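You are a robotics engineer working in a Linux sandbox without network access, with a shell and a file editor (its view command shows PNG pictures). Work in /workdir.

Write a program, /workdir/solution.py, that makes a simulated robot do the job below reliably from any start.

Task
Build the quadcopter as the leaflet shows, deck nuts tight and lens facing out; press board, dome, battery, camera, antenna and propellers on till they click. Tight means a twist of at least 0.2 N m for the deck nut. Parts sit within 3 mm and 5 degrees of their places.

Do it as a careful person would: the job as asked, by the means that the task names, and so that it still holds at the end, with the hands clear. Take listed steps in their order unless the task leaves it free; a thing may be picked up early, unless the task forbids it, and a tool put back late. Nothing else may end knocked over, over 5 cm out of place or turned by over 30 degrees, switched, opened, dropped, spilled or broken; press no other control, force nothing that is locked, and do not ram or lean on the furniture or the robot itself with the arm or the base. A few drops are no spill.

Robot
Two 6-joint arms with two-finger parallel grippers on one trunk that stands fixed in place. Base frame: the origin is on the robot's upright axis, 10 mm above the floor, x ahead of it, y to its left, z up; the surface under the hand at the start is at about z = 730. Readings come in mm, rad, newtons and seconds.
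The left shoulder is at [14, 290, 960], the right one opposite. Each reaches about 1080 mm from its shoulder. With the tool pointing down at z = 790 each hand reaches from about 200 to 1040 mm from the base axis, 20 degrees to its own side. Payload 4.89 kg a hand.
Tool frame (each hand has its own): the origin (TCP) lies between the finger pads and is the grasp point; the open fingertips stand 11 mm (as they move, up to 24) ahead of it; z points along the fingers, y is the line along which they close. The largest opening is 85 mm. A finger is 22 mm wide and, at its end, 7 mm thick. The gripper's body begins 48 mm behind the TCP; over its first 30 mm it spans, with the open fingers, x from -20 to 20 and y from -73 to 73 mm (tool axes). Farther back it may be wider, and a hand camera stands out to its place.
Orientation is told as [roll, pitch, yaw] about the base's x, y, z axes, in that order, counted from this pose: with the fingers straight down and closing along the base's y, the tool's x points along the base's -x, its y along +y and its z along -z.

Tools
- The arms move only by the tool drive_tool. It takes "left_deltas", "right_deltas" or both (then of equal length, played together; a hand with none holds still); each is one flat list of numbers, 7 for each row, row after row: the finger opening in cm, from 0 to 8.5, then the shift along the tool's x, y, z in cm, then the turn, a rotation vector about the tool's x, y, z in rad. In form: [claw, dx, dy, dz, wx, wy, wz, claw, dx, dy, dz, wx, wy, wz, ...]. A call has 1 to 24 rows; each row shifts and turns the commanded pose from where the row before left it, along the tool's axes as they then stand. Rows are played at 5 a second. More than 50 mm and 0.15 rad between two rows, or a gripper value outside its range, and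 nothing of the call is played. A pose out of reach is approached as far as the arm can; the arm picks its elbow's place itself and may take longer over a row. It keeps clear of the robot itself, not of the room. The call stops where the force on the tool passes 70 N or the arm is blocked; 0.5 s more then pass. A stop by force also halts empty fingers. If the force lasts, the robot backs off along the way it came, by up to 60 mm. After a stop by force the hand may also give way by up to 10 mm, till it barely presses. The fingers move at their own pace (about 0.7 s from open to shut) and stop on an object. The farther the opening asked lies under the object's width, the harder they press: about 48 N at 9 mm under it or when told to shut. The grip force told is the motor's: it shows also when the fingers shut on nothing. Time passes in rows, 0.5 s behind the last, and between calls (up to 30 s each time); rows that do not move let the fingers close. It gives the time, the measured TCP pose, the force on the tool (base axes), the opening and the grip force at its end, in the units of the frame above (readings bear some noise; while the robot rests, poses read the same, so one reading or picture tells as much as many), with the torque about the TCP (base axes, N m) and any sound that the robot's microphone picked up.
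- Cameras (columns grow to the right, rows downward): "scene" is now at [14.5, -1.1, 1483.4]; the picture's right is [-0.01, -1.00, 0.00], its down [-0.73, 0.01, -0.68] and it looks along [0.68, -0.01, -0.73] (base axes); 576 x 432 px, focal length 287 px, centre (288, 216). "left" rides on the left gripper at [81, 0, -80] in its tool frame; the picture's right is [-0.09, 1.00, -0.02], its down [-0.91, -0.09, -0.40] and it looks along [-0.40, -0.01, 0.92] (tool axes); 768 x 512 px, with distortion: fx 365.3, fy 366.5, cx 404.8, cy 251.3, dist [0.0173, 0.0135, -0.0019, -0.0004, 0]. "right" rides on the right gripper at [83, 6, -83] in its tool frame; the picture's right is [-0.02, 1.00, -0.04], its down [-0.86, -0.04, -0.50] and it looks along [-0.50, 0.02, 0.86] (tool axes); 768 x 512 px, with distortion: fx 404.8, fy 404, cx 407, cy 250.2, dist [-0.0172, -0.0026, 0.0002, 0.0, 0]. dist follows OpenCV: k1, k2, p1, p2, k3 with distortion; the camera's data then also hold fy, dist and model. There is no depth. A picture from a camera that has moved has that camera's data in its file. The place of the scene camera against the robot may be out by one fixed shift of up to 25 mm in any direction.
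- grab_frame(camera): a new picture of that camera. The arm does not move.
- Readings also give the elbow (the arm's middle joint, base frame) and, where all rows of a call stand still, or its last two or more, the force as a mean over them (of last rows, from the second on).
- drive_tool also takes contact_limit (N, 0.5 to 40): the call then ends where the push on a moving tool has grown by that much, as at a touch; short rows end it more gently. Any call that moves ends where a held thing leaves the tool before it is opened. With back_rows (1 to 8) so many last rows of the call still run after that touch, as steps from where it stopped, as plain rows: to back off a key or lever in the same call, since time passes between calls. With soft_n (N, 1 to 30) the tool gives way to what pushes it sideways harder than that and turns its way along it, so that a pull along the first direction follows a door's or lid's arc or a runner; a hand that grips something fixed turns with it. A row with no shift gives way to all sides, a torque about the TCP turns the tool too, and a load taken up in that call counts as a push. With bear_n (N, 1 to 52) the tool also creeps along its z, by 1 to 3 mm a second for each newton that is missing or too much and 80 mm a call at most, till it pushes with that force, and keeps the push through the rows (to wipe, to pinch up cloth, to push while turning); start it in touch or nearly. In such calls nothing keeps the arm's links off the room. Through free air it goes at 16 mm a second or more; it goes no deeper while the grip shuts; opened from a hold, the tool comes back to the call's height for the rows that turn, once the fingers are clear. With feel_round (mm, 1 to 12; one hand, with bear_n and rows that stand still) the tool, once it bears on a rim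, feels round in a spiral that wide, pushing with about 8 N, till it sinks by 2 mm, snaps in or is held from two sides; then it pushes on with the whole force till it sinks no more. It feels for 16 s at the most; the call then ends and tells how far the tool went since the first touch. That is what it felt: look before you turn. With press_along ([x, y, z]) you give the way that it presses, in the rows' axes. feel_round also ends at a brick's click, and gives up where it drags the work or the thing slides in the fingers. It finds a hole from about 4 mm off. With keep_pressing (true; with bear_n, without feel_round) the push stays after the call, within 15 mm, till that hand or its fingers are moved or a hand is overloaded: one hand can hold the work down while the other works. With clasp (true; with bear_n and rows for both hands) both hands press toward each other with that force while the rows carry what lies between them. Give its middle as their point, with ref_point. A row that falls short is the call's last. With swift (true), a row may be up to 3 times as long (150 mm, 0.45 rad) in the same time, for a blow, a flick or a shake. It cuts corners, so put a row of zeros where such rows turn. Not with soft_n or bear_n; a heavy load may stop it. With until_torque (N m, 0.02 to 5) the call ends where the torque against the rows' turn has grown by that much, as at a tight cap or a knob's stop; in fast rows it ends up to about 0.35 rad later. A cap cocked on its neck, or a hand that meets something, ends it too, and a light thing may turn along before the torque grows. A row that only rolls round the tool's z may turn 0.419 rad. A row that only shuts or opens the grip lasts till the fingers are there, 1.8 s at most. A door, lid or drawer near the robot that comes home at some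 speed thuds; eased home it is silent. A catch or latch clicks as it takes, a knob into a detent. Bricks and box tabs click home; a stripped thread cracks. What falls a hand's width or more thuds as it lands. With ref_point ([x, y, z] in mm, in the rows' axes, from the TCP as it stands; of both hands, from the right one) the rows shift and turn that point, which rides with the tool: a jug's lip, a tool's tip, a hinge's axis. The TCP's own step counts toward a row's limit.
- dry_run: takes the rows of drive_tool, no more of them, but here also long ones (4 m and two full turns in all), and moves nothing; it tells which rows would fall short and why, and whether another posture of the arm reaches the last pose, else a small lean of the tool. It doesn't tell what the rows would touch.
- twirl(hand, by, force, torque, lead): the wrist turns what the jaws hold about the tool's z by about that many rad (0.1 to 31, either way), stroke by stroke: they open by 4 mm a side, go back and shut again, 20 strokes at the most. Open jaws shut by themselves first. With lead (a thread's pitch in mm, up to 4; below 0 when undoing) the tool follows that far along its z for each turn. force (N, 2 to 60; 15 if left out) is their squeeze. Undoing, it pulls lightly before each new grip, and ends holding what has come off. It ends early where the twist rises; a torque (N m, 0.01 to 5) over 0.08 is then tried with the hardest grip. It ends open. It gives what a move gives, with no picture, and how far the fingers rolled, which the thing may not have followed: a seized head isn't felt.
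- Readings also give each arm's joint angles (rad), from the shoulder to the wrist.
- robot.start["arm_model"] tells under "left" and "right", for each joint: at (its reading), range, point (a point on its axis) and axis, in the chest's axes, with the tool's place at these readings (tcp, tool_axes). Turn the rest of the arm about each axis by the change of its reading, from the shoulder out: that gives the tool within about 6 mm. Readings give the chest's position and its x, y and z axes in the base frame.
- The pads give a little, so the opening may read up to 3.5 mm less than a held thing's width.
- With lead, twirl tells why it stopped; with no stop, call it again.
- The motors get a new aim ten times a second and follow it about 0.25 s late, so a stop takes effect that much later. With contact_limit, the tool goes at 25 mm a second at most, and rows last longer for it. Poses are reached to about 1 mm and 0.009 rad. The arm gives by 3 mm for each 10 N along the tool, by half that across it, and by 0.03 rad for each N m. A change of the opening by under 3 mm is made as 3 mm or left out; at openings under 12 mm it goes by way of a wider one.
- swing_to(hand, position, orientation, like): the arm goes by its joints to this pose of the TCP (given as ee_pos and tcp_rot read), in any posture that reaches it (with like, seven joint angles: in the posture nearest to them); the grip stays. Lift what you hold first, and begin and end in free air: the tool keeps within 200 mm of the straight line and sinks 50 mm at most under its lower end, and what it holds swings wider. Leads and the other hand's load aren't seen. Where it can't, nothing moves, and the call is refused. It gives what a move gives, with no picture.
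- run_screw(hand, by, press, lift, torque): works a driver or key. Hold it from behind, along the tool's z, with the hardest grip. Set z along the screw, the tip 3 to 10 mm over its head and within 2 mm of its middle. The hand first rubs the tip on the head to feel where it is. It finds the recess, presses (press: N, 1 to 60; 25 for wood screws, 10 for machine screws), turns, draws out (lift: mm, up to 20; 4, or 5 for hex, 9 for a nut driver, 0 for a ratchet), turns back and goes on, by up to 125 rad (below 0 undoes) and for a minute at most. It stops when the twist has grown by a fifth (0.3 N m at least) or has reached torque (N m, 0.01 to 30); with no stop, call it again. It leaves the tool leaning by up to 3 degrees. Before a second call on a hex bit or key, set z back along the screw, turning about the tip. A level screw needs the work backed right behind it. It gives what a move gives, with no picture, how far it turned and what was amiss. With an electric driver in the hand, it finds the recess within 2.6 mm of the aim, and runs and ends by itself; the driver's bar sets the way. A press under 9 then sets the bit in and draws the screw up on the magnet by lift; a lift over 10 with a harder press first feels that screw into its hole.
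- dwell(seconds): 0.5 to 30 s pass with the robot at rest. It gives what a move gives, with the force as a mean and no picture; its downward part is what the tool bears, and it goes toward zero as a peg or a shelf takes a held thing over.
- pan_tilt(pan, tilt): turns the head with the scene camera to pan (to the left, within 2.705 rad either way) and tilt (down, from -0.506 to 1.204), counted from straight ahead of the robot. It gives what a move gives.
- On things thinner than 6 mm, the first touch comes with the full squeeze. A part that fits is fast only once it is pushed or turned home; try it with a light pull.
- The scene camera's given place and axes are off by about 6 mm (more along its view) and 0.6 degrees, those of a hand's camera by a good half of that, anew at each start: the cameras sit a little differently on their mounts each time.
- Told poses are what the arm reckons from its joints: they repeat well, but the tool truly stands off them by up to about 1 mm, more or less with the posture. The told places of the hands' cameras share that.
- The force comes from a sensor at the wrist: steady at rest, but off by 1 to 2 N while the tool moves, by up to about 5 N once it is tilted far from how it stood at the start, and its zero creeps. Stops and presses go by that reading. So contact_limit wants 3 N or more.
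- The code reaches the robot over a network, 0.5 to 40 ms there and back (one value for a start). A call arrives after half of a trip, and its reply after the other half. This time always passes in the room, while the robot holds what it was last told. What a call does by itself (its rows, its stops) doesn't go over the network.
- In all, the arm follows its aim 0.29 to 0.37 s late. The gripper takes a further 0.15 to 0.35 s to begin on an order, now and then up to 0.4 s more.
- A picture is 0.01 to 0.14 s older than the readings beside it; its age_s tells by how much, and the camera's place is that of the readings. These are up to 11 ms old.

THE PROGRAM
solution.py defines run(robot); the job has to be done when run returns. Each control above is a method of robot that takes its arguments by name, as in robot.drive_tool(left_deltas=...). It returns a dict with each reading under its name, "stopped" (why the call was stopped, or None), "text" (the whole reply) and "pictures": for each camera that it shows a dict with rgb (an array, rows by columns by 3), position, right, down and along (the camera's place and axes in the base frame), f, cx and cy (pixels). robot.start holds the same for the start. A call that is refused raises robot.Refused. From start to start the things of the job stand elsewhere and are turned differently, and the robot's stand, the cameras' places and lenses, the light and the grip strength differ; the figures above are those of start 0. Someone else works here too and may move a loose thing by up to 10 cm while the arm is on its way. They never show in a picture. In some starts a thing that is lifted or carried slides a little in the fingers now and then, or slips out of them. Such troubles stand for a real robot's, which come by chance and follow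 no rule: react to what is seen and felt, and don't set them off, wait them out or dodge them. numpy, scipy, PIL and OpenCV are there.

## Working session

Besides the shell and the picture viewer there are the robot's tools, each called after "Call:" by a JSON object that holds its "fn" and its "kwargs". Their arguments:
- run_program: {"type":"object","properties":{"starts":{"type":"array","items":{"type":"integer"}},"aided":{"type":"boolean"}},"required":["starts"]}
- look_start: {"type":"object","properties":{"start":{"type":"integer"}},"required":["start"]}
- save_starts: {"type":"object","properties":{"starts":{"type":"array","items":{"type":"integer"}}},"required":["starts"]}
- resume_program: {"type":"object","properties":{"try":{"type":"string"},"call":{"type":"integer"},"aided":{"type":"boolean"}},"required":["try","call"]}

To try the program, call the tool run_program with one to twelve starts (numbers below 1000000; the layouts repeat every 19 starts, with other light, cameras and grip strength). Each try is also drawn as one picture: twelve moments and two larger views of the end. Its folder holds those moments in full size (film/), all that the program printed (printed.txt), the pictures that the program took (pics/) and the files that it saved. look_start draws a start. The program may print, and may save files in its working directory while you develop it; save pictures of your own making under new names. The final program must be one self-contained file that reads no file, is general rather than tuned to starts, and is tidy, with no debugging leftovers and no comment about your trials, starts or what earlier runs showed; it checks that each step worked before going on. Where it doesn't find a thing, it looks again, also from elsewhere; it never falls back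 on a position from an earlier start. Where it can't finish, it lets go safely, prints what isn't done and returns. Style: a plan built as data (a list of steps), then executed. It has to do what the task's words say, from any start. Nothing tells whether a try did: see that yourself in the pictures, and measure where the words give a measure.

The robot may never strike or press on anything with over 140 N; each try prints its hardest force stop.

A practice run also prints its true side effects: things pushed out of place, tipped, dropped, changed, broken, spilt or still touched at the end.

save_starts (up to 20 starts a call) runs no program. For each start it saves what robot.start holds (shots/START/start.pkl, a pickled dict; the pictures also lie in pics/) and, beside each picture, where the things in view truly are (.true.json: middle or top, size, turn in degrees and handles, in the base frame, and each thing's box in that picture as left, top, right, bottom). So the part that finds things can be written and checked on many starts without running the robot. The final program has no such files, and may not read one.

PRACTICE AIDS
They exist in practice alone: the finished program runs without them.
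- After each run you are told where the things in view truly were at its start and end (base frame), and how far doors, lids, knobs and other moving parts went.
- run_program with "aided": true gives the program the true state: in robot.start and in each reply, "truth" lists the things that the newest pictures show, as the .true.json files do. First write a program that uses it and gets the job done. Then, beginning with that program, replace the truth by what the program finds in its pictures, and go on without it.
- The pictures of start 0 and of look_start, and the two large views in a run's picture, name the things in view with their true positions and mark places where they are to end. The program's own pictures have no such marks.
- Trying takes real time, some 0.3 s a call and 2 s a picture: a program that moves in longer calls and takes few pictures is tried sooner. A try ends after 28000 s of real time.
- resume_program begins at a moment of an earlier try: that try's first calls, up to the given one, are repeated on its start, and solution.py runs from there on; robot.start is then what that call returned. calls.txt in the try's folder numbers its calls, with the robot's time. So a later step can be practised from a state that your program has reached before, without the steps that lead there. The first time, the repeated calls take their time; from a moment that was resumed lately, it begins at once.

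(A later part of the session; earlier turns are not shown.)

```bash
cd /workdir && cat src/a_geom.py src/b_parts.py src/f_hand.py
```

```text
import itertools
from collections import Counter
from dataclasses import dataclass, field, replace
from functools import cache

import cv2
import numpy as np
from scipy.spatial import ConvexHull
from scipy.spatial.transform import Rotation

# ----------------------------------------------------------------------------
# Poses: 4 x 4 matrices, in mm and rad
# ----------------------------------------------------------------------------


def shift(x=0.0, y=0.0, z=0.0):
    pose = np.eye(4)
    pose[:3, 3] = x, y, z
    return pose


def turn(x=0.0, y=0.0, z=0.0):
    pose = np.eye(4)
    pose[:3, :3] = cv2.Rodrigues(np.array([x, y, z], float))[0]
    return pose


def nudge(six):
    """The pose for a shift and a rotation vector."""
    return shift(*six[:3]) @ turn(*six[3:6])


def inverse(pose):
    back = np.eye(4)
    back[:3, :3] = pose[:3, :3].T
    back[:3, 3] = -back[:3, :3] @ pose[:3, 3]
    return back


def apply(pose, points):
    return np.asarray(points, float) @ pose[:3, :3].T + pose[:3, 3]


def rotvec(pose):
    return Rotation.from_matrix(pose[:3, :3]).as_rotvec()


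def apart(a, b):
    """Distance and angle between two poses."""
    step = inverse(a) @ b
    return norm(step[:3, 3]), norm(rotvec(step))


def heading(pose):
    return float(np.arctan2(pose[1, 0], pose[0, 0]))


def tilt(pose):
    return float(np.arccos(np.clip(pose[2, 2], -1, 1)))


def wrap(angle):
    return (angle + np.pi) % (2 * np.pi) - np.pi


def norm(vector):
    return np.linalg.norm(vector, axis=-1)


def unit(vector):
    return vector / np.maximum(norm(vector), 1e-9)[..., None]


def swivel(a, b):
    """The rotation vector that turns one direction into another."""
    return unit(np.cross(a, b)) * np.arctan2(norm(np.cross(a, b)), a @ b)


# ----------------------------------------------------------------------------
# Shapes: unions of convex solids, with points sampled along their edges
# ----------------------------------------------------------------------------


def ring(radius, z=0.0, at=(0.0, 0.0), sides=24):
    angle = np.arange(sides) * 2 * np.pi / sides
    return np.c_[at[0] + radius * np.cos(angle), at[1] + radius * np.sin(angle), np.full(sides, z)]


def bore(radius, z, at=(0.0, 0.0)):
    """A ring that faces down."""
    return ring(radius, z, at, 12)[::-1]


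def oblong(half_x, half_y, z=0.0, at=(0.0, 0.0)):
    return np.array([[at[0] + i * half_x, at[1] + j * half_y, z] for i, j in ((1, 1), (-1, 1), (-1, -1), (1, -1))])


def lathe(profile, at=(0.0, 0.0), sides=24):
    return np.vstack([ring(radius, z, at, sides) for radius, z in profile])


def slab(outline, bottom, top):
    return np.array([[x, y, z] for z in (bottom, top) for x, y in outline])


def block(half_x, half_y, bottom, top, at=(0.0, 0.0), bevel=0.0):
    if not bevel:
        return np.vstack([oblong(half_x, half_y, z, at) for z in (bottom, top)])
    faces = [oblong(half_x - bevel, half_y - bevel, z, at) for z in (bottom, top)]
    for z in (bottom + bevel, top - bevel):
        faces += [oblong(half_x, half_y - bevel, z, at), oblong(half_x - bevel, half_y, z, at)]
    return np.vstack(faces)


def mirrored(outline):
    return list(outline) + [(x, -y) for x, y in outline]


class Shape:
    """Convex solids (each given by its corners), marks (closed outlines, anticlockwise, on a face or inside
    a clear solid) and dim solids, whose edges do not show in pictures."""

    def __init__(self, solids, marks=(), dim=(), scale=1.0, pitch=1.5):
        self.solids = [scale * np.asarray(corners, float) for corners in [*solids, *dim]]
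        self.corners = np.vstack(self.solids + [scale * np.asarray(mark, float) for mark in marks])
        edges, planes, first = [], [], 0
        for index, corners in enumerate(self.solids):
            hull = ConvexHull(corners)
            planes.append(np.unique(hull.equations.round(4), axis=0))
            for face, neighbours in enumerate(hull.neighbors):
                for opposite, other in enumerate(neighbours):
                    left, right = hull.equations[face, :3], hull.equations[other, :3]
                    if face < other and left @ right < 0.9995:
                        a, b = np.delete(hull.simplices[face], opposite) + first
                        edges.append((a, b, left, right, left @ right < 0.8, index))
            first += len(corners)
        for index, mark in enumerate(marks, len(self.solids)):
            normal = unit(np.cross(mark[1] - mark[0], mark[2] - mark[1]))
            edges += [(first + k, first + (k + 1) % len(mark), normal, normal, True, index) for k in range(len(mark))]
            first += len(mark)
        a, b, left, right, sharp, owner = (np.array(column) for column in zip(*edges))
        count = np.maximum(1, np.round(norm(self.corners[a] - self.corners[b]) / pitch)).astype(int)
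        edge = np.repeat(np.arange(len(count)), count)
        self.ends = a[edge], b[edge], np.concatenate([(np.arange(n) + 0.5) / n for n in count])[:, None]
        span = self.corners[b[edge]] - self.corners[a[edge]]
        self.points = self.corners[a[edge]] + self.ends[2] * span
        self.tangents = unit(span)
        self.weights = np.sqrt(norm(span) / count[edge] / pitch)
        self.left, self.right, self.sharp, self.owner = left[edge], right[edge], sharp[edge], owner[edge]
        self.shown = (self.owner < len(solids)) | (self.owner >= len(self.solids))
        self.planes = np.vstack(planes)
        self.firsts = np.cumsum([0] + [len(p) for p in planes[:-1]])
        self.inner = (self.owner >= len(self.solids)) & (self.distance(self.points) < -0.3)
        self.hull = self.corners[ConvexHull(self.corners).vertices]
        self.middle = (self.corners.min(0) + self.corners.max(0)) / 2
        self.radius = float(norm(self.corners - self.middle).max())

    def hides(self, points, eye, swell):
        """Which points lie behind the shape, grown by swell, as seen from the eye (all in its own axes)."""
        normals = self.planes[:, :3].T.astype(np.float32)
        height = points.astype(np.float32) @ normals + (self.planes[:, 3] - swell).astype(np.float32)
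        rate = (eye - points).astype(np.float32) @ normals
        crossing = -height / np.where(np.abs(rate) < 1e-6, 1e-6, rate)
        enters = np.maximum.reduceat(np.where(rate < 0, crossing, 0), self.firsts, axis=1)
        leaves = np.minimum.reduceat(np.where(rate < 0, 1, crossing), self.firsts, axis=1)
        return (np.maximum(enters, 0) < leaves).any(axis=1)

    def distance(self, points):
        """How far the points lie outside the shape, at least."""
        height = points @ self.planes[:, :3].T + self.planes[:, 3]
        return np.maximum.reduceat(height, self.firsts, axis=1).min(axis=1)

    def seen_edges(self, eye):
        """Indices of the sampled points on creases and outlines that the eye sees."""
        sight = eye - self.points
        left, right = (sight * self.left).sum(1) > 0, (sight * self.right).sum(1) > 0
        index = np.flatnonzero(self.shown & ((left != right) | (self.sharp & left)))
        return index[self.inner[index] | ~self.hides(self.points[index], eye, -0.12)]


# ----------------------------------------------------------------------------
# The kit at its nominal size; each part's axes stand upright as it sits when fitted
# ----------------------------------------------------------------------------

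SIGNS = (1, -1)
CORNERS = tuple(itertools.product(SIGNS, SIGNS))
FRAME_TOP, ARM_TOP, DECK_TOP, BOSS_TOP, MOTOR_TOP = 14.0, 22.0, 27.0, 31.0, 38.2
HOLES_RADIUS, MOTOR_RADIUS = 30.5, 110.0
STUD_X, CAMERA_X, BATTERY_X, ANTENNA_X = 39.0, 68.0, -69.0, -95.0


def post(radius, bottom, top, at):
    return lathe([(radius, bottom), (radius, top - 0.9), (radius - 0.7, top)], at, 12)


def hole(radius, top, x=0.0):
    return ring(radius, top, (x, 0), 12), bore(radius, 0, (x, 0))


def frame_solids():
    side = [(82, 16), (50, 35), (-85, 35), (-104, 9)]
    outline = side + [(x, -y) for x, y in side[::-1]]
    top = FRAME_TOP
    solids = [post(2.4, top, top + 7.5, np.array(corner) * radius / np.sqrt(2)) for radius in (23, 38) for corner in CORNERS]
    solids += [post(2.3, top, top + 18.5, (sign * STUD_X, 0)) for sign in SIGNS] + [post(3, top, top + 8, (ANTENNA_X, 0))]
    for x, half_x, half_y in ((CAMERA_X, 11.9, 11.9), (BATTERY_X, 13.9, 29.9)):
        for sign in SIGNS:
            solids.append(block(0.95, half_y + 0.95, top, top + 4.8, (x + sign * half_x, 0)))
            solids.append(block(half_x + 0.95, 0.95, top, top + 4.8, (x, sign * half_y)))
    marks = [oblong(3.7, 2.2, top + 0.1, (x, sign * 5)) for x in (CAMERA_X, BATTERY_X) for sign in SIGNS]
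    return solids, marks + [slab(outline, top, top)[:8]], [slab(outline, 0, top)]


def arm_solids():
    motor = (MOTOR_RADIUS - HOLES_RADIUS, 0)
    solids = [slab(mirrored([(-14.5, 8.05), (motor[0], 8.05)]), 0, 8), lathe([(14, 0), (14, 8)], motor, 32),
              lathe([(11.95, 9.4), (11.95, 23.2), (11, 24.2)], motor, 32), post(2, 24.2, 32, motor)]
    marks = [*hole(2.7, 8, 7.5), *hole(2.7, 8, -7.5), oblong(22, 2.65, 8.3, (47.5, 0))]
    return solids, marks, [lathe([(5.5, -14), (7.2, 0)], motor, 12), lathe([(10.7, 8), (10.7, 9.4)], motor, 12)]


def plate_solids():
    outline = [(i * (39 + 12 * np.cos(t)), j * (16 + 12 * np.sin(t))) for i, j in CORNERS for t in np.linspace(0, np.pi / 2, 5)]
    solids = [slab(outline, 0, 5), lathe([(21.7, 5), (21.7, 8), (20.7, 9)], sides=40)]
    solids += [post(1.5, 9, 15, 10 * np.array(corner)) for corner in CORNERS]
    return solids, [*hole(2.75, 5, STUD_X), *hole(2.75, 5, -STUD_X)], []


def nut_solids():
    return [lathe([(10.05, 5), (10.05, 14)], sides=40), lathe([(6, 0), (6, 5)])], hole(2.7, 14), []


def board_solids():
    feet = [lathe([(4, 0), (4, 7)], 10 * np.array(corner), 16) for corner in CORNERS]
    return feet, [oblong(14, 14, 8.6)], [block(14, 14, 7, 8.6), block(4.2, 4.2, 8.6, 10.8)]


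def dome_solids():
    shell = lathe([(24.9, 0), (24.9, 16), (21.7, 25.3), (17.3, 29.1), (12, 31.7), (1, 34)], sides=40)
    return [shell], [ring(22.05, 0.4, sides=40), ring(20.25, 23.75, sides=40), ring(0.85, 34), ring(22.05, sides=40)[::-1]], []


def battery_solids():
    return [block(28.05, 12.05, 0, 21, bevel=2)], [oblong(22, 8.9, 21)], []


def camera_solids():
    lens = apply(shift(z=13) @ turn(y=np.pi / 2), lathe([(6, 10), (6, 19)], sides=20))
    return [block(10, 10, 0, 22, bevel=1.5), lens], [], []


def antenna_solids():
    return [lathe([(7.55, 0), (7.55, 8.6)], sides=6), lathe([(7.3, 8.6), (6.3, 14.5), (5.5, 17)]),
            lathe([(6.3, 10), (6.3, 29.9), (4, 34)])], [bore(3.2, 0)], []


def propeller_solids(hand):
    blade = []
    for x, half in ((7.6, 3.9), (18.3, 7.1), (28.5, 7.6), (38.7, 5.8), (44.9, 3)):
        pitch = hand * (0.625 - 0.0098 * x)
        blade += [(x, sign * half * np.cos(pitch), 5 + sign * half * np.sin(pitch)) for sign in SIGNS]
        blade += [(x, 0, 5 + sign * 0.8) for sign in SIGNS]
    hub = lathe([(7.95, 0), (7.95, 10.1), (6.65, 13.3), (3.6, 15.4), (0.3, 16)])
    return [hub] + [apply(turn(z=angle), blade) for angle in (0, np.pi)], [bore(2.3, 0)], []


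def tipped(*degrees):
    """Orientations, each tipped about x and y by a pair of angles."""
    return tuple(turn(x=np.radians(x)) @ turn(y=np.radians(y)) for x, y in degrees)


@dataclass(frozen=True, eq=False)
class Kind:
    name: str
    solids: tuple
    count: int
    folds: int  # it looks alike so many times in a turn about its z; 0 if it is round
    crisp: float  # its usual edge score
    tint: tuple  # hue, tolerance and least saturation of the patch by which it is spotted; empty if it is grey
    patch: tuple  # that patch's middle (x, z) in the part's axes, its area and its share of the part's outline
    grips: tuple  # from above: the fingertips' x and z, the width between them, and the hand's turn in degrees
    pinches: tuple  # from any side: their middle's x and z, their width, and the axis along which the fingers close
    rests: tuple = tipped((0, 0))  # how it lies on the bare table
    leans: tuple = ()  # how it may lie on other things


RED, YELLOW, ORANGE, GOLD = (355, 22, 0.22), (56, 14, 0.25), (24, 14, 0.35), (38, 16, 0.35)
GREEN, BLUE, PURPLE = (140, 45, 0.15), (222, 24, 0.25), (280, 35, 0.1)
ALL_ROUND = range(0, 180, 30)
X, Y, Z, ROUND = range(4)
FRAME = Kind("frame", frame_solids(), 1, 1, 0.42, (), (-11, 7, 13500, 0.9), ((-8, 3, 70, 0),), ((-8, 7, 70, Y),))
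RED_ARM = Kind("red arm", arm_solids(), 2, 1, 0.56, RED, (79.5, 23, 550, 0.14), ((12, 1, 16, 0),),
               ((0, 4, 16, Y), (24, 4, 16, Y), (48, 4, 16, Y), (45, 4, 8, Z), (79.5, 19, 24, ROUND)), tipped((0, -8.9)), tipped((0, 0)))
YELLOW_ARM = replace(RED_ARM, name="yellow arm", tint=YELLOW)
PLATE = Kind("deck plate", plate_solids(), 1, 2, 0.5, GREEN, (0, 5, 6000, 0.9), ((0, 0.8, 56, 0),),
             ((0, 2.5, 56, Y), (25, 2.5, 56, Y), (-25, 2.5, 56, Y), (0, 8.2, 43.4, ROUND)),
             leans=tipped((0, 12), (0, -12), (14, 0), (-14, 0)))
NUT = Kind("deck nut", nut_solids(), 2, 0, 0.58, (), (0, 8, 800, 0.9),
           tuple((0, 4, 20, angle) for angle in ALL_ROUND), ((0, 10, 20, ROUND),))
BOARD = Kind("board", board_solids(), 1, 1, 0.45, PURPLE, (0, 8, 800, 0.6),
             ((0, 1.5, 28, 0), (0, 1.5, 28, 90)), ((0, 6, 28, X), (0, 6, 28, Y)))
DOME = Kind("dome", dome_solids(), 1, 0, 0.38, (), (0, 12, 3000, 0.9),
            tuple((0, 4, 50, angle) for angle in ALL_ROUND), ((0, 10, 50, ROUND),))
BATTERY = Kind("battery", battery_solids(), 1, 2, 0.6, BLUE, (0, 14, 1900, 0.7),
               ((0, 7, 56, 90),), ((0, 13, 56, X), (0, 13, 24, Y)))
CAMERA = Kind("camera", camera_solids(), 1, 1, 0.52, ORANGE, (0, 14, 650, 0.8), ((0, 7, 20, 0),), ((0, 14, 20, Y), (4.5, 13, 29, X)))
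ANTENNA = Kind("antenna", antenna_solids(), 1, 6, 0.54, GOLD, (0, 4.3, 170, 0.2),
               tuple((0, 17, 12.6, angle) for angle in ALL_ROUND), ((0, 24, 12.6, ROUND), (0, 4, 14, ROUND), (0, 17, 34, Z)),
               tipped((0, 0), (0, 94)))
RED_PROPELLER = Kind("red propeller", propeller_solids(1), 2, 2, 0.64, RED, (0, 7, 1100, 0.9),
                     ((0, 1, 16, 0),), ((0, 6, 16, Y), (0, 8, 16, Z), (27, 5, 14, Y), (-27, 5, 14, Y)))
YELLOW_PROPELLER = replace(RED_PROPELLER, name="yellow propeller", solids=propeller_solids(-1), tint=YELLOW)
LOOSE = (PLATE, RED_ARM, YELLOW_ARM, RED_PROPELLER, YELLOW_PROPELLER, BATTERY, CAMERA, BOARD, NUT, DOME, ANTENNA)


# ----------------------------------------------------------------------------
# The hands
# ----------------------------------------------------------------------------

DOWN = np.diag([-1.0, 1.0, -1.0, 1.0])
WIDE = 85.0
GIVE = np.array([0.17, 0.17, 0.38])  # mm per newton, along the tool's axes


class Setback(Exception):
    """Something did not go as planned; the step is tried afresh."""


def fingertip(opening):
    """How far the fingertips stand ahead of the TCP."""
    return float(np.interp(opening, [0, 20, 30, 40, 50, 60, 70, 85], [23.6, 23.6, 23.1, 22.1, 20.7, 18.7, 16.1, 10.8]))


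@cache
def gripper(opening):
    tip, half = fingertip(opening), opening / 2
    solids = [lathe([(40, -280), (40, -90)], sides=12), np.vstack([oblong(16, 42, -90), oblong(16, 42, -70), oblong(16, 22, -48)])]
    for sign in SIGNS:
        solids.append(block(11, 3.3, tip - 38, tip, (0, sign * (half + 3.3))))
        solids.append(block(9, 3.2, tip - 42, tip - 6.5, (0, sign * (half + 9.8))))
        link = [(half, tip - 38), (half + 13, tip - 39), (half + 29, tip - 44), (half + 31, tip - 55),
                (62 + 0.2 * half, -62 - 0.6 * half), (8, -70)]
        solids.append(np.array([(x, sign * y, z) for x in (-18, 18) for y, z in link]))
    return Shape(solids, pitch=4)


class Chain:
    """An arm's kinematics."""

    def __init__(self, model, chest):
        self.used = np.flatnonzero(norm(np.array(model["axis"])) > 0.5)
        self.at, self.limits = np.array(model["at"])[self.used], np.array(model["range"])[self.used]
        self.points = apply(chest, np.array(model["point"])[self.used])
        self.axes = unit(np.array(model["axis"])[self.used] @ chest[:3, :3].T)
        self.tool = chest @ shift(*model["tcp"]) @ turn(*rotvec(np.array(model["tool_axes"]).T))

    def forward(self, joints):
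        motion, points, axes = np.eye(4), [], []
        for point, axis, angle in zip(self.points, self.axes, joints - self.at):
            points.append(apply(motion, point))
            axes.append(motion[:3, :3] @ axis)
            step = turn(*axis * angle)
            step[:3, 3] = point - step[:3, :3] @ point
            motion = motion @ step
        return motion @ self.tool, np.array(points), np.array(axes)

    def solve(self, pose):
        """Joint angles for a tool pose in the posture that the arm works in, or None if that is out of easy reach."""
        joints = self.at.copy()
        for _ in range(30):
            tool, points, axes = self.forward(joints)
            error = np.r_[(pose[:3, 3] - tool[:3, 3]) / 400, np.cross(tool[:3, 2], pose[:3, 2])]
            if norm(error) < 1e-3:
                break
            rates = np.c_[np.cross(axes, tool[:3, 3] - points) / 400, axes].T
            step = rates.T @ np.linalg.solve(rates @ rates.T + 1e-3 * np.eye(6), error)
            joints += step * min(1.0, 0.5 / np.abs(step).max())
        else:
            return None
        joints[-1] = wrap(joints[-1] + heading(inverse(tool) @ pose) * np.sign(axes[-1] @ tool[:3, 2]))
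        inside = ((joints > self.limits[:, 0] + 0.1) & (joints < self.limits[:, 1] - 0.1)).all()
        return joints if inside and np.sin(joints[2]) > 0.3 and np.sin(joints[4]) > 0.4 else None


class Hand:
    """One arm with its gripper and camera."""

    def __init__(self, robot, side, sign):
        self.robot, self.side, self.sign, self.reply = robot, side, sign, robot.start
        self.chain = Chain(robot.start["arm_model"][side], shift(*robot.start["chest position"]))
        self.parking = shift(330, sign * 560, 1020) @ DOWN
        self.aim = self.pose
        self.opening = WIDE
        self.correction = np.eye(4)
        self.mounts = [inverse(self.pose) @ View(robot.start["pictures"][side]).told]
        self.heard = ""
        self.held = None  # a part, with its pose in the tool's axes
        self.held_width = 0.0
        self.lost = None  # a part that the fingers have missed or dropped, with its last known pose
        self.steadying = False  # it holds the frame down for the other hand

    def reading(self, name):
        return np.array(self.reply[f"{self.side}_{name}"], float)

    @property
    def pose(self):
        angles = Rotation.from_euler("xyz", self.reading("tcp_rot")).as_rotvec()
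        return shift(*self.reading("ee_pos")) @ turn(*angles) @ DOWN

    @property
    def width(self):
        return float(self.reading("grip_width"))

    @property
    def wrist(self):
        """The last joint's angle, counted about the tool's z."""
        return self.reading("joint angles")[-1] * np.sign(self.chain.axes[-1] @ self.chain.tool[:3, 2])

    @property
    def force(self):
        return self.reading("ft_force")

    @property
    def twist(self):
        return self.reading("torque")[2]

    @property
    def mount(self):
        """The camera's told pose in the tool's axes."""
        mean = np.mean(self.mounts[:12], axis=0)
        return shift(*mean[:3, 3]) @ turn(*rotvec(mean))

    def outline(self, opening):
        """Points on the gripper and its camera, in the tool's axes."""
        return np.vstack([gripper(round(opening)).points, apply(self.mount, block(22, 22, -35, 3))])

    def take(self, reply):
        self.reply = reply
        self.heard += f" {reply.get('heard', '')}"
        dbg_reply(self, reply)  #DBG
        return reply["stopped"]

    def drive(self, poses, opening=None, rest=0, **options):
        """Play tool poses, one for each row, and some rows of rest. Gives the reason if the move was stopped."""
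        if opening is not None:
            self.opening = float(np.clip(opening, 0, WIDE))
        poses = list(poses) or [self.aim]
        poses += poses[-1:] * rest
        stopped = None
        for chunk in np.array_split(poses, -(-len(poses) // 24)):
            rows = []
            for pose in chunk:
                step = inverse(self.aim) @ pose
                rows += [self.opening / 10, *step[:3, 3] / 10, *rotvec(step)]
                self.aim = pose
            stopped = self.take(self.robot.drive_tool(**{f"{self.side}_deltas": [float(x) for x in rows]}, **options))
            if stopped:
                break
        if stopped or "bear_n" in options or "soft_n" in options:
            self.resync()
        elif norm(self.force) < 2.5:
            miss = inverse(self.aim) @ self.pose
            self.aim = self.aim @ nudge(np.r_[miss[:3, 3] * (norm(miss[:3, 3]) > 1.1), rotvec(miss) * (norm(rotvec(miss)) > 0.01)])
        if self.held and (self.width < 0.5 * self.held_width or "left the tool" in (stopped or "")):
            self.lost = self.part_with()
            raise Setback(f"the {self.lost.kind.name} has slipped out of the fingers")
        return stopped

    def part_with(self):
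        """Count the hand as empty. Gives the part that it held, with its pose in the room."""
        part, self.held = self.held, None
        return replace(part, pose=self.pose @ part.pose, rests=True)

    def resync(self):
        """Take the commanded pose from the readings, allowing for how far the arm gives."""
        push = -self.pose[:3, :3].T @ self.force
        self.aim = self.pose @ shift(*GIVE * push * (norm(push) > 4))

    def line(self, pose, speed=200.0, **options):
        """Move straight to a tool pose, at a speed in mm a second."""
        start = self.aim
        spin = rotvec(inverse(start) @ pose)
        way = pose[:3, 3] - start[:3, 3]
        rows = int(max(1, np.ceil(max(norm(way) * 5 / speed, norm(spin) / 0.14))))
        return self.drive([shift(*way * t) @ start @ turn(*spin * t) for t in np.arange(1, rows + 1) / rows], **options)

    def feel(self, pose, speed=25.0):
        """Move straight to a tool pose but stop at a touch. Gives how far short that has left the tool."""
        for _ in range(2):
            if self.line(pose, speed, rest=1, contact_limit=4):
                return apart(self.pose, pose)[0]
            if apart(self.aim, pose)[0] < 1:
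                break
        return 0.0

    def back_off(self, distance):
        return self.line(self.aim @ shift(z=-distance), 60)

    def rise(self, height, speed=60.0):
        return self.line(shift(z=height) @ self.aim, speed)

    def roll(self, wrist, rate=0.4, **options):
        """Turn about the tool's z, by so many rad a row, till the wrist stands as told."""
        angle = wrist - self.wrist
        return self.drive([self.aim @ turn(z=t) for t in np.linspace(0, angle, 2 + int(abs(angle) / rate))[1:]], **options)

    def bearing(self, force):
        """Options for bearing down. The push leans toward the shoulder, since the arm gives outward under it."""
        inward = unit((self.chain.points[0] - self.aim[:3, 3]) * [1, 1, 0])
        return {"bear_n": force, "press_along": [float(x) for x in unit(0.13 * inward - UP) @ self.aim[:3, :3]]}

    def bear(self, force, rows=4, **options):
        self.drive([], rest=rows, **self.bearing(force), **options)

    def ease(self):
        """End a push."""
        if norm(self.force) > 15:
            self.bear(2)
        self.line(self.pose, rest=1)

    def grip(self, opening):
        self.drive([], opening, rest=3)

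    def clamp(self, width, frail=False):
        """Shut the fingers, on a frail part only till they hold it well. Gives how far their opening is off a width."""
        if frail:
            self.grip(width - 4)
        if not frail or self.reading("grasp_force") < 30:
            self.grip(0)
        return abs(self.width + 1.3 + 1.5 * frail - width)

    def route(self, pose, height, bow):
        """Tool poses that go up to a height, across with the joints' own turn and a bow toward the robot, and to a pose."""
        goal = self.chain.solve(pose)
        if goal is None:
            raise Setback("a pose is out of reach")
        now = self.reading("joint angles")[self.chain.used]
        first, last = (shift(z=max(0.0, height - end[2, 3])) @ end for end in (self.aim, pose))
        misses = [rotvec(inverse(self.chain.forward(joints)[0]) @ end) for joints, end in ((now, first), (goal, last))]
        fine = [shift(z=z) @ self.aim for z in np.arange(0, first[2, 3] - self.aim[2, 3], 3.0)]
        for angle in np.linspace(0, np.pi, int(3 + max(apart(first, last)[0] / 3 + bow, np.abs(goal - now).sum() / 0.015))):
            t = (1 - np.cos(angle)) / 2
            between = self.chain.forward(now + t * (goal - now))[0] @ turn(*(1 - t) * misses[0] + t * misses[1])
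            between[:3, 3] = (1 - t) * first[:3, 3] + t * last[:3, 3] - [bow * np.sin(angle), 0, 0]
            fine.append(between)
        fine += [shift(z=z) @ pose for z in np.arange(0, last[2, 3] - pose[2, 3], 3.0)[::-1]]
        rows = [self.aim]
        for here, ahead in zip(fine, fine[1:]):
            distance, angle = apart(rows[-1], ahead)
            if distance > 45 or angle > 0.145 or abs(ahead[2, 3] - rows[-1][2, 3]) > 25:
                rows.append(here)
        return rows[1:] + [pose]

    def look(self):
        view = View(self.robot.grab_frame(camera=self.side)["pictures"][self.side], self.correction)
        self.mounts.append(inverse(self.pose) @ view.told)
        view.tool = view.told @ inverse(self.mount)
        view.blockers = [(gripper(round(self.width)), view.tool, 1.0)]
        dbg_view(self, view)  #DBG
        return view
```

```bash
cd /workdir && cat src/d_table.py src/e_find.py; cat dev/dbg.py dev/build.py dev/exp6.py dev/ev dev/lg dev/sm
```

```text
# ----------------------------------------------------------------------------
# The table top as a grid of cells
# ----------------------------------------------------------------------------

CELL = 2.0
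GRID = np.stack(np.meshgrid(np.arange(260, 1020, CELL), np.arange(-780, 780, CELL), indexing="ij"), -1)


def disc(radius):
    return cv2.getStructuringElement(cv2.MORPH_ELLIPSE, (2 * round(radius / CELL) + 1,) * 2)


def morph(mask, operation, radius):
    return cv2.morphologyEx(mask.astype(np.uint8), operation, disc(radius)) > 0


def distances(mask):
    """How far each cell lies outside the mask; negative inside it."""
    outside, inside = (cv2.distanceTransform(part.astype(np.uint8), cv2.DIST_L2, 5) for part in (~mask, mask))
    return CELL * np.clip(outside - inside, -500, 500)


def cells(points):
    """Column and row in the grid."""
    return ((np.asarray(points)[..., :2] - GRID[0, 0]) / CELL)[..., ::-1]


def paint(layer, points, value=1):
    """Fill the convex outline of the points."""
    cv2.fillConvexPoly(layer, cv2.convexHull(np.int32(cells(points).round())), value)
    return layer


def patches(mask, least, most=np.inf):
    """The places of the cells of each connected patch whose area lies between the bounds."""
    _, labels, stats, _ = cv2.connectedComponentsWithStats(mask.astype(np.uint8), connectivity=4)
    areas = stats[:, cv2.CC_STAT_AREA] * CELL ** 2
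    return [labels == k for k in np.flatnonzero((areas > least) & (areas < most)) if k]


class Sheet:
    """A picture laid flat on the table, its colours balanced against the grey of the mat."""

    def __init__(self, view, z):
        self.view, self.z = view, z
        points = np.dstack([GRID, np.full(GRID.shape[:2], z)])
        pixels = view.project(points)
        steep = norm(GRID - view.eye[:2]) < 1.6 * (view.eye[2] - z)
        self.seen = steep & (sample(view.open_sight(), pixels / 4) > 0.99)
        rgb = sample(cv2.GaussianBlur(view.rgb, (0, 0), 0.9), pixels) + 4
        greyish = self.seen & (rgb.min(2) > np.maximum(50, 0.75 * rgb.max(2)))
        rgb /= np.median(rgb[greyish], axis=0) if greyish.any() else 128
        self.hue, self.saturation, self.light = cv2.split(cv2.cvtColor(rgb, cv2.COLOR_RGB2HSV))
        level = np.log(rgb.mean(2))
        slope = np.hypot(*(cv2.Sobel(level, -1, dx, 1 - dx, scale=1 / 8) for dx in (1, 0)))
        self.marked = self.seen & ((self.saturation > 0.09) | (slope > 0.06))
        plain = patches(morph(self.seen & ~self.marked, cv2.MORPH_OPEN, 6), 0)
        self.bare = max(plain, key=np.sum, default=np.zeros_like(self.seen))

    def tinted(self, hue, width, saturation):
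        return self.seen & (np.abs((self.hue - hue + 180) % 360 - 180) < width) & (self.saturation > saturation) & (self.light > 0.3)

    def behind(self, points):
        """The places on the table that some points hide."""
        eye = self.view.eye
        return eye + (points - eye) * (eye[2] - self.z) / np.maximum(eye[2] - points[:, 2:], 10)

    def place(self, patch, height):
        """Where the middle of a patch lies if it shows something at that height."""
        eye = self.view.eye
        return eye[:2] + (GRID[patch].mean(0) - eye[:2]) * (1 - height / (eye[2] - self.z))


# ----------------------------------------------------------------------------
# Finding the frame in uncalibrated pictures, and calibrating a camera on it
# ----------------------------------------------------------------------------


def levelled(pose, z=None):
    return shift(*pose[:2, 3], pose[2, 3] if z is None else z) @ turn(z=heading(pose))


@cache
def sized_frame(scale):
    return Shape(*frame_solids(), scale)


def size_up(view, pose, span, swing):
    """The frame's edge score, scale and pose as they appear in one picture."""
    def fit(scale, near, *search):
        place = align([view], sized_frame(scale), near, *search)
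        return edge_score([view], sized_frame(scale), place), scale, place

    _, scale, pose = best(fit(scale, pose, span, 2.5, swing) for scale in np.arange(84, 110, 3) / 100)
    _, scale, pose = best(fit(round(scale + step / 100, 2), pose, 3, 0.75, 0.03) for step in range(-3, 4))
    pose = refine([view], [(sized_frame(scale), pose)], (3, 3, 3, 0.01, 0.01, 0.05))
    return edge_score([view], sized_frame(scale), pose), scale, pose


def best(fits):
    return max(fits, key=lambda fit: fit[0], default=None)


def in_sight(views, shape, pose, share=0.9):
    """The views that show most of a body, the nearest first."""
    points = apply(pose, shape.points[::1 + len(shape.points) // 60])
    return sorted((view for view in views if view.sees(points).mean() >= share), key=lambda view: norm(view.eye - points.mean(0)))


def spot_frame(views, z):
    """The frame's rough pose, or None: it is a long grey thing with bare mat around it."""
    sheets = [Sheet(view, z) for view in views]
    seen = np.maximum(sum(sheet.seen for sheet in sheets), 1).astype(np.float32)
    bare = [morph(sheet.bare, cv2.MORPH_OPEN, 14) for sheet in sheets]
    grey = sum(sheet.seen & ~free & (sheet.saturation < 0.25) for sheet, free in zip(sheets, bare)) / seen
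    bare = sum(bare) / seen
    offsets = GRID[:131, :131] - GRID[65, 65]
    angles, likeness = np.arange(18) * np.pi / 18, []
    for angle in angles:
        along, across = np.moveaxis(np.abs(offsets @ turn(z=angle)[:2, :2]), 2, 0)
        outside = np.maximum(along - 90, across - 33)
        zones = (grey, outside < 0), (bare, (outside > 10) & (outside < 30))
        likeness.append(sum(cv2.filter2D(layer, -1, zone / zone.sum()) for layer, zone in zones))
    likeness = np.array(likeness)
    for _ in range(5):
        k, row, column = np.unravel_index(likeness.argmax(), likeness.shape)
        likeness[:, norm(GRID - GRID[row, column]) < 30] = 0
        middle = shift(*GRID[row, column], z) @ turn(z=angles[k])
        found = best(size_up(view, middle @ turn(z=angle) @ shift(11), 28, 0.2)
                     for view in in_sight(views, sized_frame(1.0), middle, 0.75)[:3] for angle in (0, np.pi))
        dbg("frame fit", found and found[0])  #DBG
        if found and found[0] > 0.3:
            return levelled(found[2])
    return None


def calibrate(views, pose):
    """From one camera's pictures of the frame: the correction of the camera's told pose, the frame's pose,
    the kit's scale and the worst picture's edge score."""
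    _, scales, placed = zip(*(size_up(view, pose, 25, 0.06) for view in views))
    shapes = [sized_frame(scale) for scale in scales]
    spread = np.array([4, 4, 4, 0.01, 0.01, 0.01, 20, 20, 20, 0.0005, 0.0005, 0.2, 0.1])
    guess = np.zeros(13)
    for reach, slack in ((2, 20), (4, 1.5), (3, 1), (2, 0.6), (2, 0.6), (1.5, 0.5)):
        matches = [Match.find(view, shape, place, reach) for view, shape, place in zip(views, shapes, placed)]
        if not all(matches):
            return np.eye(4), pose, 1.0, 0.0

        def misses(trial):
            moved, correction = pose @ nudge(trial[6:12]), nudge(trial)
            return np.concatenate([match.misses(apply(moved, match.points * (1 + trial[12]) / scale), match.view.told @ correction)
                                   for match, scale in zip(matches, scales)])

        guess = gauss_newton(misses, 0.3 * np.concatenate([match.weights for match in matches]), guess, spread, slack)
        scale, place = 1 + guess[12], pose @ nudge(guess[6:12])
        scales, shapes, placed = zip(*[(scale, Shape(*frame_solids(), scale), place)] * len(views))
        for view in views:
            view.pose = view.told @ nudge(guess)
    return nudge(guess), place, scale, min(edge_score([view], shapes[0], place) for view in views)


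# ----------------------------------------------------------------------------
# What lies where
# ----------------------------------------------------------------------------

CLUTTER_HEIGHT, BOX_HEIGHT, WALL_HEIGHT = 42.0, 60.0, 280.0
WALL_SLOPE = 0.2  # the leaflet stands recede with height
SURE, CLEAR, FAIR, FAINT = 0.8, 0.72, 0.55, 0.38  # edge scores, as shares of a kind's usual one
RESTING = (8, 8, 0.001, 1e-5, 1e-5, 0.2)  # how far a pose may be off its guess
LEANING = (8, 8, 2, 0.05, 0.05, 0.2)
UP = np.array([0.0, 0.0, 1.0])


@dataclass(eq=False)
class Part:
    kind: Kind
    shape: Shape
    pose: np.ndarray
    rests: bool = True  # on the bare table, so that its height and tilt are known
    score: float = 1.0

    @property
    def middle(self):
        return apply(self.pose, self.shape.middle)

    @property
    def upright(self):
        return self.rests and tilt(self.pose) < 1

    def body(self, swell=0.5):
        return self.shape, self.pose, swell

    def distance(self, points):
        return self.shape.distance(apply(inverse(self.pose), points))


class Table:
    """The mat, the things on it that are not of the kit, and the kit's parts."""

    def __init__(self, z, scale):
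        self.z, self.scale = z, scale
        self.shapes = {kind: Shape(*kind.solids, scale) for kind in (FRAME, *LOOSE)}
        self.parts = []
        self.mat = np.zeros(GRID.shape[:2], bool)
        self.wall = self.clutter = self.boxes = distances(self.mat)

    def rested(self, kind, pose):
        """The pose, raised or lowered till the part touches the table."""
        return shift(z=self.z - apply(pose, self.shapes[kind].corners)[:, 2].min()) @ pose

    def patch_of(self, kind):
        return self.scale * np.array([kind.patch[0], 0, kind.patch[1]])

    def around(self, place, *but, reach=130):
        return [part for part in self.parts if part not in but and norm(part.middle[:2] - place[:2]) < reach + part.shape.radius]

    def covered(self, sheet, margin, parts=None):
        """The cells that parts, by default all known ones, hide in a picture."""
        layer = np.zeros(self.mat.shape, np.uint8)
        for part in self.parts if parts is None else parts:
            for solid in part.shape.solids:
                corners = apply(part.pose, solid)
                paint(layer, np.vstack([corners, sheet.behind(corners)]) if margin else sheet.behind(corners))
        return morph(layer, cv2.MORPH_DILATE, margin)

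    def outline(self, sheets):
        """Find the mat's extent, and the wall of leaflet stands behind it."""
        seen = sum(sheet.seen for sheet in sheets)
        bare = morph(sum(sheet.bare for sheet in sheets) > 0.5 * seen, cv2.MORPH_CLOSE, 4)
        free = morph(bare | (sum(self.covered(sheet, 14) & sheet.seen for sheet in sheets) > 0.4 * seen), cv2.MORPH_OPEN, 20)
        behind = ~np.maximum.accumulate(free[::-1], axis=0)[::-1] & (GRID[..., 0] > 760)
        self.mat = paint(np.zeros(self.mat.shape, np.uint8), GRID[morph(bare, cv2.MORPH_OPEN, 20)]) > 0
        self.wall = distances(morph(behind & (self.mat[GRID[:, 0, 0] > 760].any(0) | (seen == 0)), cv2.MORPH_CLOSE, 50))

    def chart(self, sheets):
        """Mark what is neither bare mat nor a known part."""
        bare = sum(sheet.bare for sheet in sheets)
        unknown = [sheet.marked & ~self.covered(sheet, 8) for sheet in sheets]
        purple = sum(sheet.tinted(*PURPLE) & marked for sheet, marked in zip(sheets, unknown))
        self.clutter = distances(morph(morph((sum(unknown) > bare) & self.mat, cv2.MORPH_OPEN, 4), cv2.MORPH_CLOSE, 6))
        self.boxes = distances(morph(purple > bare, cv2.MORPH_OPEN, 16))

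    def room(self, points):
        """How far each point stays from the things that are not of the kit."""
        height, places = points[:, 2] - self.z, np.clip(cells(points), 0, np.array(self.mat.shape[::-1]) - 1)
        wall = np.maximum(sample(self.wall, places) + WALL_SLOPE * height, height - WALL_HEIGHT)
        things = [np.maximum(sample(layer, places), height - top) for layer, top in ((self.clutter, CLUTTER_HEIGHT), (self.boxes, BOX_HEIGHT))]
        return np.min([wall / 3, *things], axis=0)

    def seeds(self, kind, sheet):
        """Places in a picture where an unknown thing has about the colour and size of this kind."""
        _, height, area, _ = kind.patch
        if kind.tint:
            mask = morph(morph(sheet.tinted(*kind.tint), cv2.MORPH_CLOSE, 6) & ~self.covered(sheet, 2), cv2.MORPH_OPEN, 2)
        else:
            mask = sheet.seen & self.mat & ~morph(sheet.bare, cv2.MORPH_OPEN, 10) & ~self.covered(sheet, 4)
            mask = morph(mask & ~morph(sheet.saturation > 0.2, cv2.MORPH_DILATE, 2), cv2.MORPH_OPEN, 0.2 * area ** 0.5)
        places = [sheet.place(patch, height) for patch in patches(mask, 0.3 * area, 2.6 * area)]
        near = (morph(self.mat, cv2.MORPH_DILATE, 6) & (self.wall > -60)).astype(np.float32)
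        return [place for place in places if sample(near, cells(place)[None])[0] > 0.5]

    def leads(self, kinds, sheets):
        """Places where parts of these kinds may lie, from the likeliest on."""
        hints = [place for kind in set(kinds) for sheet in sheets for place in self.seeds(kind, sheet)]
        hints += 3 * [GRID[patch].mean(0) for patch in patches(self.clutter < 0, 100, 8000)]
        leads = []
        while hints:
            near = max((norm(hints - place) < 12 for place in hints), key=np.sum)
            leads.append(np.array(hints)[near].mean(0))
            hints = [place for place in hints if near.sum() > 1 and norm(place - leads[-1]) > 60]
        return leads

    def guesses(self, kind, place, rests):
        """Poses in which the kind's patch lies at a place, each with the range of turns that it stands for."""
        for rest in rests:
            folds = kind.folds if abs(rest[2, 2]) > 0.9 else 1
            count = max(1, 12 // folds) if folds else 1
            for k in range(count):
                pose = shift(*place) @ turn(z=k * np.pi / 6) @ rest @ shift(*-self.patch_of(kind))
                yield self.rested(kind, pose), np.pi / 12 * (folds > 0)

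    def settle(self, part, views):
        """The part with its pose refined; if it lies about as it would on the bare table, it is taken to lie just so."""
        others = [other.body() for other in self.around(part.middle)]
        pose, rests, free = part.pose, False, part.kind.leans or not part.rests
        if free:
            pose = refine(views, [(part.shape, pose)], LEANING, others=others)
        lean = min((swivel(pose[:3, :3] @ rest[2, :3], UP) for rest in part.kind.rests), key=norm)
        resting = self.rested(part.kind, about(pivot_of(part.shape, pose), [0, 0, 0, *lean]) @ pose)
        if not free or norm(apply(resting, part.shape.corners) - apply(pose, part.shape.corners)).max() < 2.5:
            pose, rests = refine(views, [(part.shape, resting)], RESTING, others=others), True
        if part.kind is BOARD and len(views) > 2:
            pose = pose @ self.lettering(pose, views)
        return replace(part, pose=pose, rests=rests, score=edge_score(views, part.shape, pose, others) / part.kind.crisp)

    def lettering(self, pose, views):
        """The quarter turns that point the board's x at its lettering; its print is then palest toward -y."""
        spots = self.scale * lathe([(radius, 8.6) for radius in range(7, 13)], sides=60)
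        colours = [sample(view.rgb, view.project(apply(pose, spots))) + 1 for view in views]
        x, y, _ = min((colour[:, 1] / colour[:, 2] for colour in colours), key=np.mean) @ spots
        dbg("lettering", np.degrees(np.arctan2(x, -y)), np.hypot(x, y))  #DBG
        return turn(z=np.pi / 2 * round(np.arctan2(x, -y) / (np.pi / 2)))

    def follow(self, part, views, span=5.0, swing=0.06, least=FAIR):
        """Update a part's pose from new pictures. False if they do not show it near where it was."""
        self.parts.remove(part)
        others = [other.body() for other in self.around(part.middle)]
        pose = align(views, part.shape, part.pose, span, 1.5 + span / 50, swing, others) if span > 5 else part.pose
        found = self.settle(replace(part, pose=align(views, part.shape, pose, min(span, 5), 1, 0.06, others)), views)
        self.parts.append(part)
        dbg("follow", part.kind.name, found.score, P6(inverse(part.pose) @ found.pose), found.rests)  #DBG
        if found.score > least:
            part.pose, part.rests = found.pose, found.rests
        return found.score > least

    def shows(self, view, part):
        """False if a part is in full sight and yet the picture has no trace of it."""
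        others = [other.body() for other in self.around(part.middle, part)]
        return len(view.edges_of(part.shape, part.pose, others)) < 40 or edge_score([view], part.shape, part.pose, others) > 0.1

    def likeness(self, part, sheets):
        """The part's score, lessened where its outline lacks its colour or lies over bare mat."""
        outlines = [self.covered(sheet, 0, [part]) & sheet.seen for sheet in sheets]
        size = max(1, sum(outline.sum() for outline in outlines))
        bare = sum((morph(sheet.bare, cv2.MORPH_OPEN, 14) & outline).sum() for sheet, outline in zip(sheets, outlines))
        hidden = part.kind.patch[3] < 0.5 and apply(part.pose, self.patch_of(part.kind))[2] < part.middle[2] - 3
        tint, usual = ((), 0.9) if hidden else (part.kind.tint, part.kind.patch[3])
        tints = [sheet.tinted(*tint) if tint else sheet.saturation < 0.2 for sheet in sheets]
        share = max(1, sum((tinted & outline).sum() for tinted, outline in zip(tints, outlines))) / size / usual
        return float(part.score * min(1.0, 2.2 * share, 2.2 / share) - 2 * max(0.0, bare / size - 0.15))

    def identify(self, kind, place, sheets):
        """The part of this kind that fits the pictures best near a place."""
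        shape = self.shapes[kind]
        around = np.vstack([ring(share * shape.radius, self.z + 10, place, 8) for share in (0.3, 0.9, 1.5)])
        sheets = sorted(sheets, key=lambda sheet: norm(sheet.view.eye - around[0]) * (4 - 3 * sheet.view.sees(around).mean()))[:3]
        views = [sheet.view for sheet in sheets]
        poses = [align(views[:2], shape, pose, 12, 2, swing) for pose, swing in self.guesses(kind, place, kind.rests + kind.leans)]
        poses = sorted(poses, key=lambda pose: -edge_score(views, shape, pose))[:3]
        fits = [self.settle(Part(kind, shape, align(views, shape, pose, 2, 0.7, 0.04)), views) for pose in poses]
        return max((replace(part, score=self.likeness(part, sheets)) for part in fits), key=lambda part: part.score)

    def spot(self, wanted, sheets):
        """Add parts of the wanted kinds (one entry for each part) that the pictures show: sure fits first, then fair ones."""
        wanted, fair = list(wanted), []

        def admit(part):
            if part.kind in wanted and all(norm(part.middle - other.middle) > 14 for other in self.parts):
                wanted.remove(part.kind)
                self.parts.append(part)

        for kind in dict.fromkeys(wanted):
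            seeds = [place for sheet in sheets for place in self.seeds(kind, sheet)]
            for _ in range(12):
                if not seeds or kind not in wanted:
                    break
                near = max((norm(seeds - place) < 9 for place in seeds), key=np.sum)
                part = self.identify(kind, np.array(seeds)[near].mean(0), sheets)
                CANDS.append(part)  #DBG
                seeds = list(np.array(seeds)[~near])
                if part.score > SURE:
                    admit(part)
                elif part.score > FAIR:
                    fair.append(part)
        for part in sorted(fair, key=lambda part: -part.score):
            admit(part)
import pickle as _pk, time as _tm, zlib as _zl, base64 as _b64, traceback as _tb
_C=[0];CANDS=[];_SB=[0]
_LOG=open('log.txt','w')
def dbg(*a):
    with np.printoptions(suppress=True,precision=2,linewidth=250):
        print(f'[{_C[0]}]',' '.join(' '.join(str(round(float(x),2) if isinstance(x,(float,np.floating)) and abs(x-.95)>.06 else round(float(x),3) if isinstance(x,(float,np.floating)) else x) for x in a).split()),flush=True,file=_LOG)
def dbg_reply(h,r):
    _C[0]+=1
    ex={k:v for k,v in r.items() if k in ('heard','fingers rolled','strokes') or (k not in h.robot.start and 'allow' not in k and 'mean force' not in k and k!='truth' and not k.startswith('stopped in'))}
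    dbg('.',h.side[0],r['clock'],h.reading('ee_pos'),'F',h.force,'Tz',h.reading('torque')[2],'w',h.width,r[h.side+'_grasp_force'],(r['stopped'] or '').split(': ',1)[-1][:90],ex or '')
def dbg_view(h,v):
    _C[0]+=1;v.n=_C[0]
    _pk.dump(dict(png=cv2.imencode('.png',v.rgb.astype(np.uint8))[1],told=v.told,pose=v.pose,focal=v.focal,centre=v.centre,lens=v.lens,tool=v.tool,width=h.width,side=h.side,state=_light()),open(f'v{_C[0]:04d}.pkl','wb'))
def P6(T): return np.r_[T[:3,3],np.degrees(rotvec(T))]
def dbg_table(b):
    tb=b.table
    im=np.zeros(GRID.shape[:2]+(3,),np.uint8);im[tb.mat]=90;im[b.site]=140;im[tb.wall<0]=(0,0,120);im[tb.clutter<0]=(0,160,255);im[tb.boxes<0]=(255,0,160)
    for p in tb.parts:
        for s in p.shape.solids: paint(im,apply(p.pose,s),(0,255,0))
    cv2.imwrite(f'map{_C[0]:04d}.png',im)
    dbg('STOCK',len(tb.parts)-1,'of',len(b.loose),[(p.kind.name,round(p.score,2),p.rests) for p in tb.parts if p.score<SURE or not p.rests])
_B=[None,None]
def _part(p): return p and (p.kind.name,p.pose,p.rests,p.score)
def _light():
    b,plan=_B[:2]
    if b is None: return None
    return dict(z=b.table.z,scale=b.table.scale,parts=[_part(p) for p in b.table.parts],fitted=[(_sid(s,plan),p) for s,p in b.fitted.items()],fast=[_sid(s,plan) for s in b.fast],held=[_part(h.held) for h in b.hands],rigid=b.rigid)
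def _seats(plan): return list(dict.fromkeys(st.seat for st in plan if st.seat))
def _sid(s,plan): return _seats(plan).index(s)
def _full(b,tag):
    tb=b.table
    d=dict(_light(),tag=tag,setout=_B[1][1] in _B[2],active=b.hands.index(b.active),slipped=[_part(h.lost) for h in b.hands],snags=b.snags,call=_C[0],start={k:v for k,v in b.hands[0].robot.start.items() if k not in('truth',)},maps=[np.packbits(m) for m in (tb.mat,tb.wall<0,tb.clutter<0,tb.boxes<0,b.site)],
      hands=[{k:({a:c for a,c in v.items() if a not in('pictures','truth')} if k=='reply' else v) for k,v in vars(h).items() if k not in('robot','chain','held','parking','lost')} for h in b.hands])
    d['start']['pictures']={k:dict(v,rgb=np.zeros((2,2,3),np.uint8)) for k,v in d['start']['pictures'].items()}
    open(f'state{_C[0]:04d}.z','wb').write(_zl.compress(_pk.dumps(d)))
def restore(b,plan,d):
    K={k.name:k for k in (FRAME,*LOOSE)};tb=b.table=Table(d['z'],d['scale']);S=_seats(plan)
    mk=lambda p:p and Part(K[p[0]],tb.shapes[K[p[0]]],*p[1:])
    tb.parts=[mk(p) for p in d['parts']]
    H=[mk(p) for p in d['held']];tb.parts+=[p for p in H if p]
    for i,p in d['fitted']: b.record(S[i],b.frame.pose@p)
    tb.parts=[p for p in tb.parts if p not in H]
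    b.fast={S[i] for i in d['fast']};b.rigid=d.get('rigid',False)
    for h,p in zip(b.hands,H): h.held=p
    if 'maps' in d:
        m=[np.unpackbits(x)[:tb.mat.size].reshape(tb.mat.shape)>0 for x in d['maps']]
        tb.mat,b.site=m[0],m[4];tb.wall,tb.clutter,tb.boxes=map(distances,m[1:4])
        for h,v in zip(b.hands,d['hands']): vars(h).update(v)
        b.active=b.hands[d.get('active',0)];b.snags=d.get('snags',[])
        for h,p in zip(b.hands,d.get('slipped',())): h.lost=mk(p)
def dbg_mark(b,tag,*a): _full(b,tag);dbg('MARK',tag)
class Quit(Exception): pass
def dbg_setback(e):
    _SB[0]+=1;dbg('SETBACK',e)
    if _SB[0]>=OPT.get('setbacks',99): _full(_B[0],'trouble');raise Quit
def dbg_begin(b,plan,done):
    _B[:]=b,list(plan)
    if RESUME:
        restore(b,plan,RESUME);_C[0]=RESUME['call'];OPT.setdefault('in_order',RESUME['tag']!='trouble')
        done|={s for i,s in enumerate(plan) if i==0 or i==1 and RESUME.get('setout',True) or i==9 and b.rigid or s.seat in (b.fitted if i<7 else b.fast)}
        if 'experiment' in globals(): experiment(b,plan)
    _B.append(done)
    plan[:]=[s for i,s in enumerate(plan) if i not in OPT.get('skip',())]
def dbg_step(b,step,ok):
    i=_B[1].index(step)
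    _full(b,i if ok else 'trouble');dbg('=====',i,step.text if ok else 'recover','cpu',_tm.process_time())
    if i>=OPT.get('until',99): raise Quit
    if _C[0]>OPT.get('calls',2600): raise Quit
_run=run
def run(robot):
    global RESUME
    if RESUME:
        RESUME=_pk.loads(_zl.decompress(_b64.b64decode(RESUME)));real=robot
        class R:
            start=RESUME['start']
            def __getattr__(s,k): return getattr(real,k)
        robot=R()
    try: _run(robot)
    except Quit: pass
    except Exception: dbg('CRASH',_tb.format_exc());raise
    dbg('END')
"""build.py [final] [state=path] [exp=file] [until=N] [setbacks=N] [skip=..] [first=N]"""
import sys,glob,base64
a=dict(x.split('=',1) if '=' in x else (x,1) for x in sys.argv[1:])
s=''.join(open(f).read() for f in sorted(glob.glob('/workdir/src/*.py')))
if 'final' in a: s=''.join(l for l in s.splitlines(True) if '#DBG' not in l)
else:
    st=a.pop('state',None);ex=a.pop('exp',None)
    s+=f"\nOPT={ {k:eval(v) for k,v in a.items()} }\nRESUME={base64.b64encode(open(st,'rb').read()) if st else None!r}\n"+open('/workdir/dev/dbg.py').read()+(open(ex).read() if ex else '')
compile(s,'solution.py','exec');open('/workdir/solution.py','w').write(s);print(len(s.splitlines()),'lines')
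_travel=Handler.travel;_dropped=set();_rng=[None];_step=[0]
_dbg_step=dbg_step
def dbg_step(b,step,ok): _step[0]=_B[1].index(step);_dbg_step(b,step,ok)
def _travel2(self,hand,pose,opening=None):
    if _rng[0] is None: _rng[0]=np.random.default_rng(int(abs(hand.robot.start['pictures']['left']['cx'])*1000)+OPT.get('seed',0))
    rng=_rng[0]
    if hand.held and _step[0] not in _dropped and hand.held.kind is not FRAME:
        _dropped.add(_step[0])
        if rng.random()<OPT.get('p',1):
            for other in self.hands:
                if other is not hand and apart(other.pose, other.parking)[0] > 20: _travel(self,other,other.parking)
            self.active=hand
            height = max(self.over(hand, tool)[2, 3] for tool in [hand.aim, *hand.route(pose, 0, 0)])
            route=hand.route(pose,height,0);k=int(rng.integers(0,max(1,len(route)-1)))
            if k: hand.drive(route[:k])
            part=hand.part_with();dbg('DROP',part.kind.name,k,len(route))
            hand.drive(route[k:k+5],hand.held_width+10)
            hand.lost=replace(part,pose=shift(*(hand.pose[:3,3]-part.middle))@part.pose);_SB[0]-=1
            raise Setback('test drop')
    return _travel(self,hand,pose,opening)
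Handler.travel=_travel2
#!/bin/bash
# ev run from to
grep -E "pick|put|SETBACK|HUNT|DROP|site|REFIND|SLID|CRASH${4:+|$4}" /workdir/runs/$1*/log.txt | sed -E 's/\), \(.*//; s/([0-9]{2,})\.[0-9]*/\1/g; s/-?0\. /0 /g' | cut -c1-125 | grep -v "test drop" | awk -F'[][]' -v a=$2 -v b=$3 '$2>=a && $2<=b'
#!/bin/bash
# lg run from to
awk -F'[][]' -v a=$2 -v b=$3 '$2>=a && $2<=b' /workdir/runs/$1*/log.txt | cut -c1-${4:-170}
#!/bin/bash
# summary of runs
for d in /workdir/runs/$1*; do echo "== $d $(tail -1 $d/log.txt)"; grep -E "${2:-SETBACK|CRASH|SLID|REFIND}" $d/log.txt | cut -c1-${3:-120}; done
```

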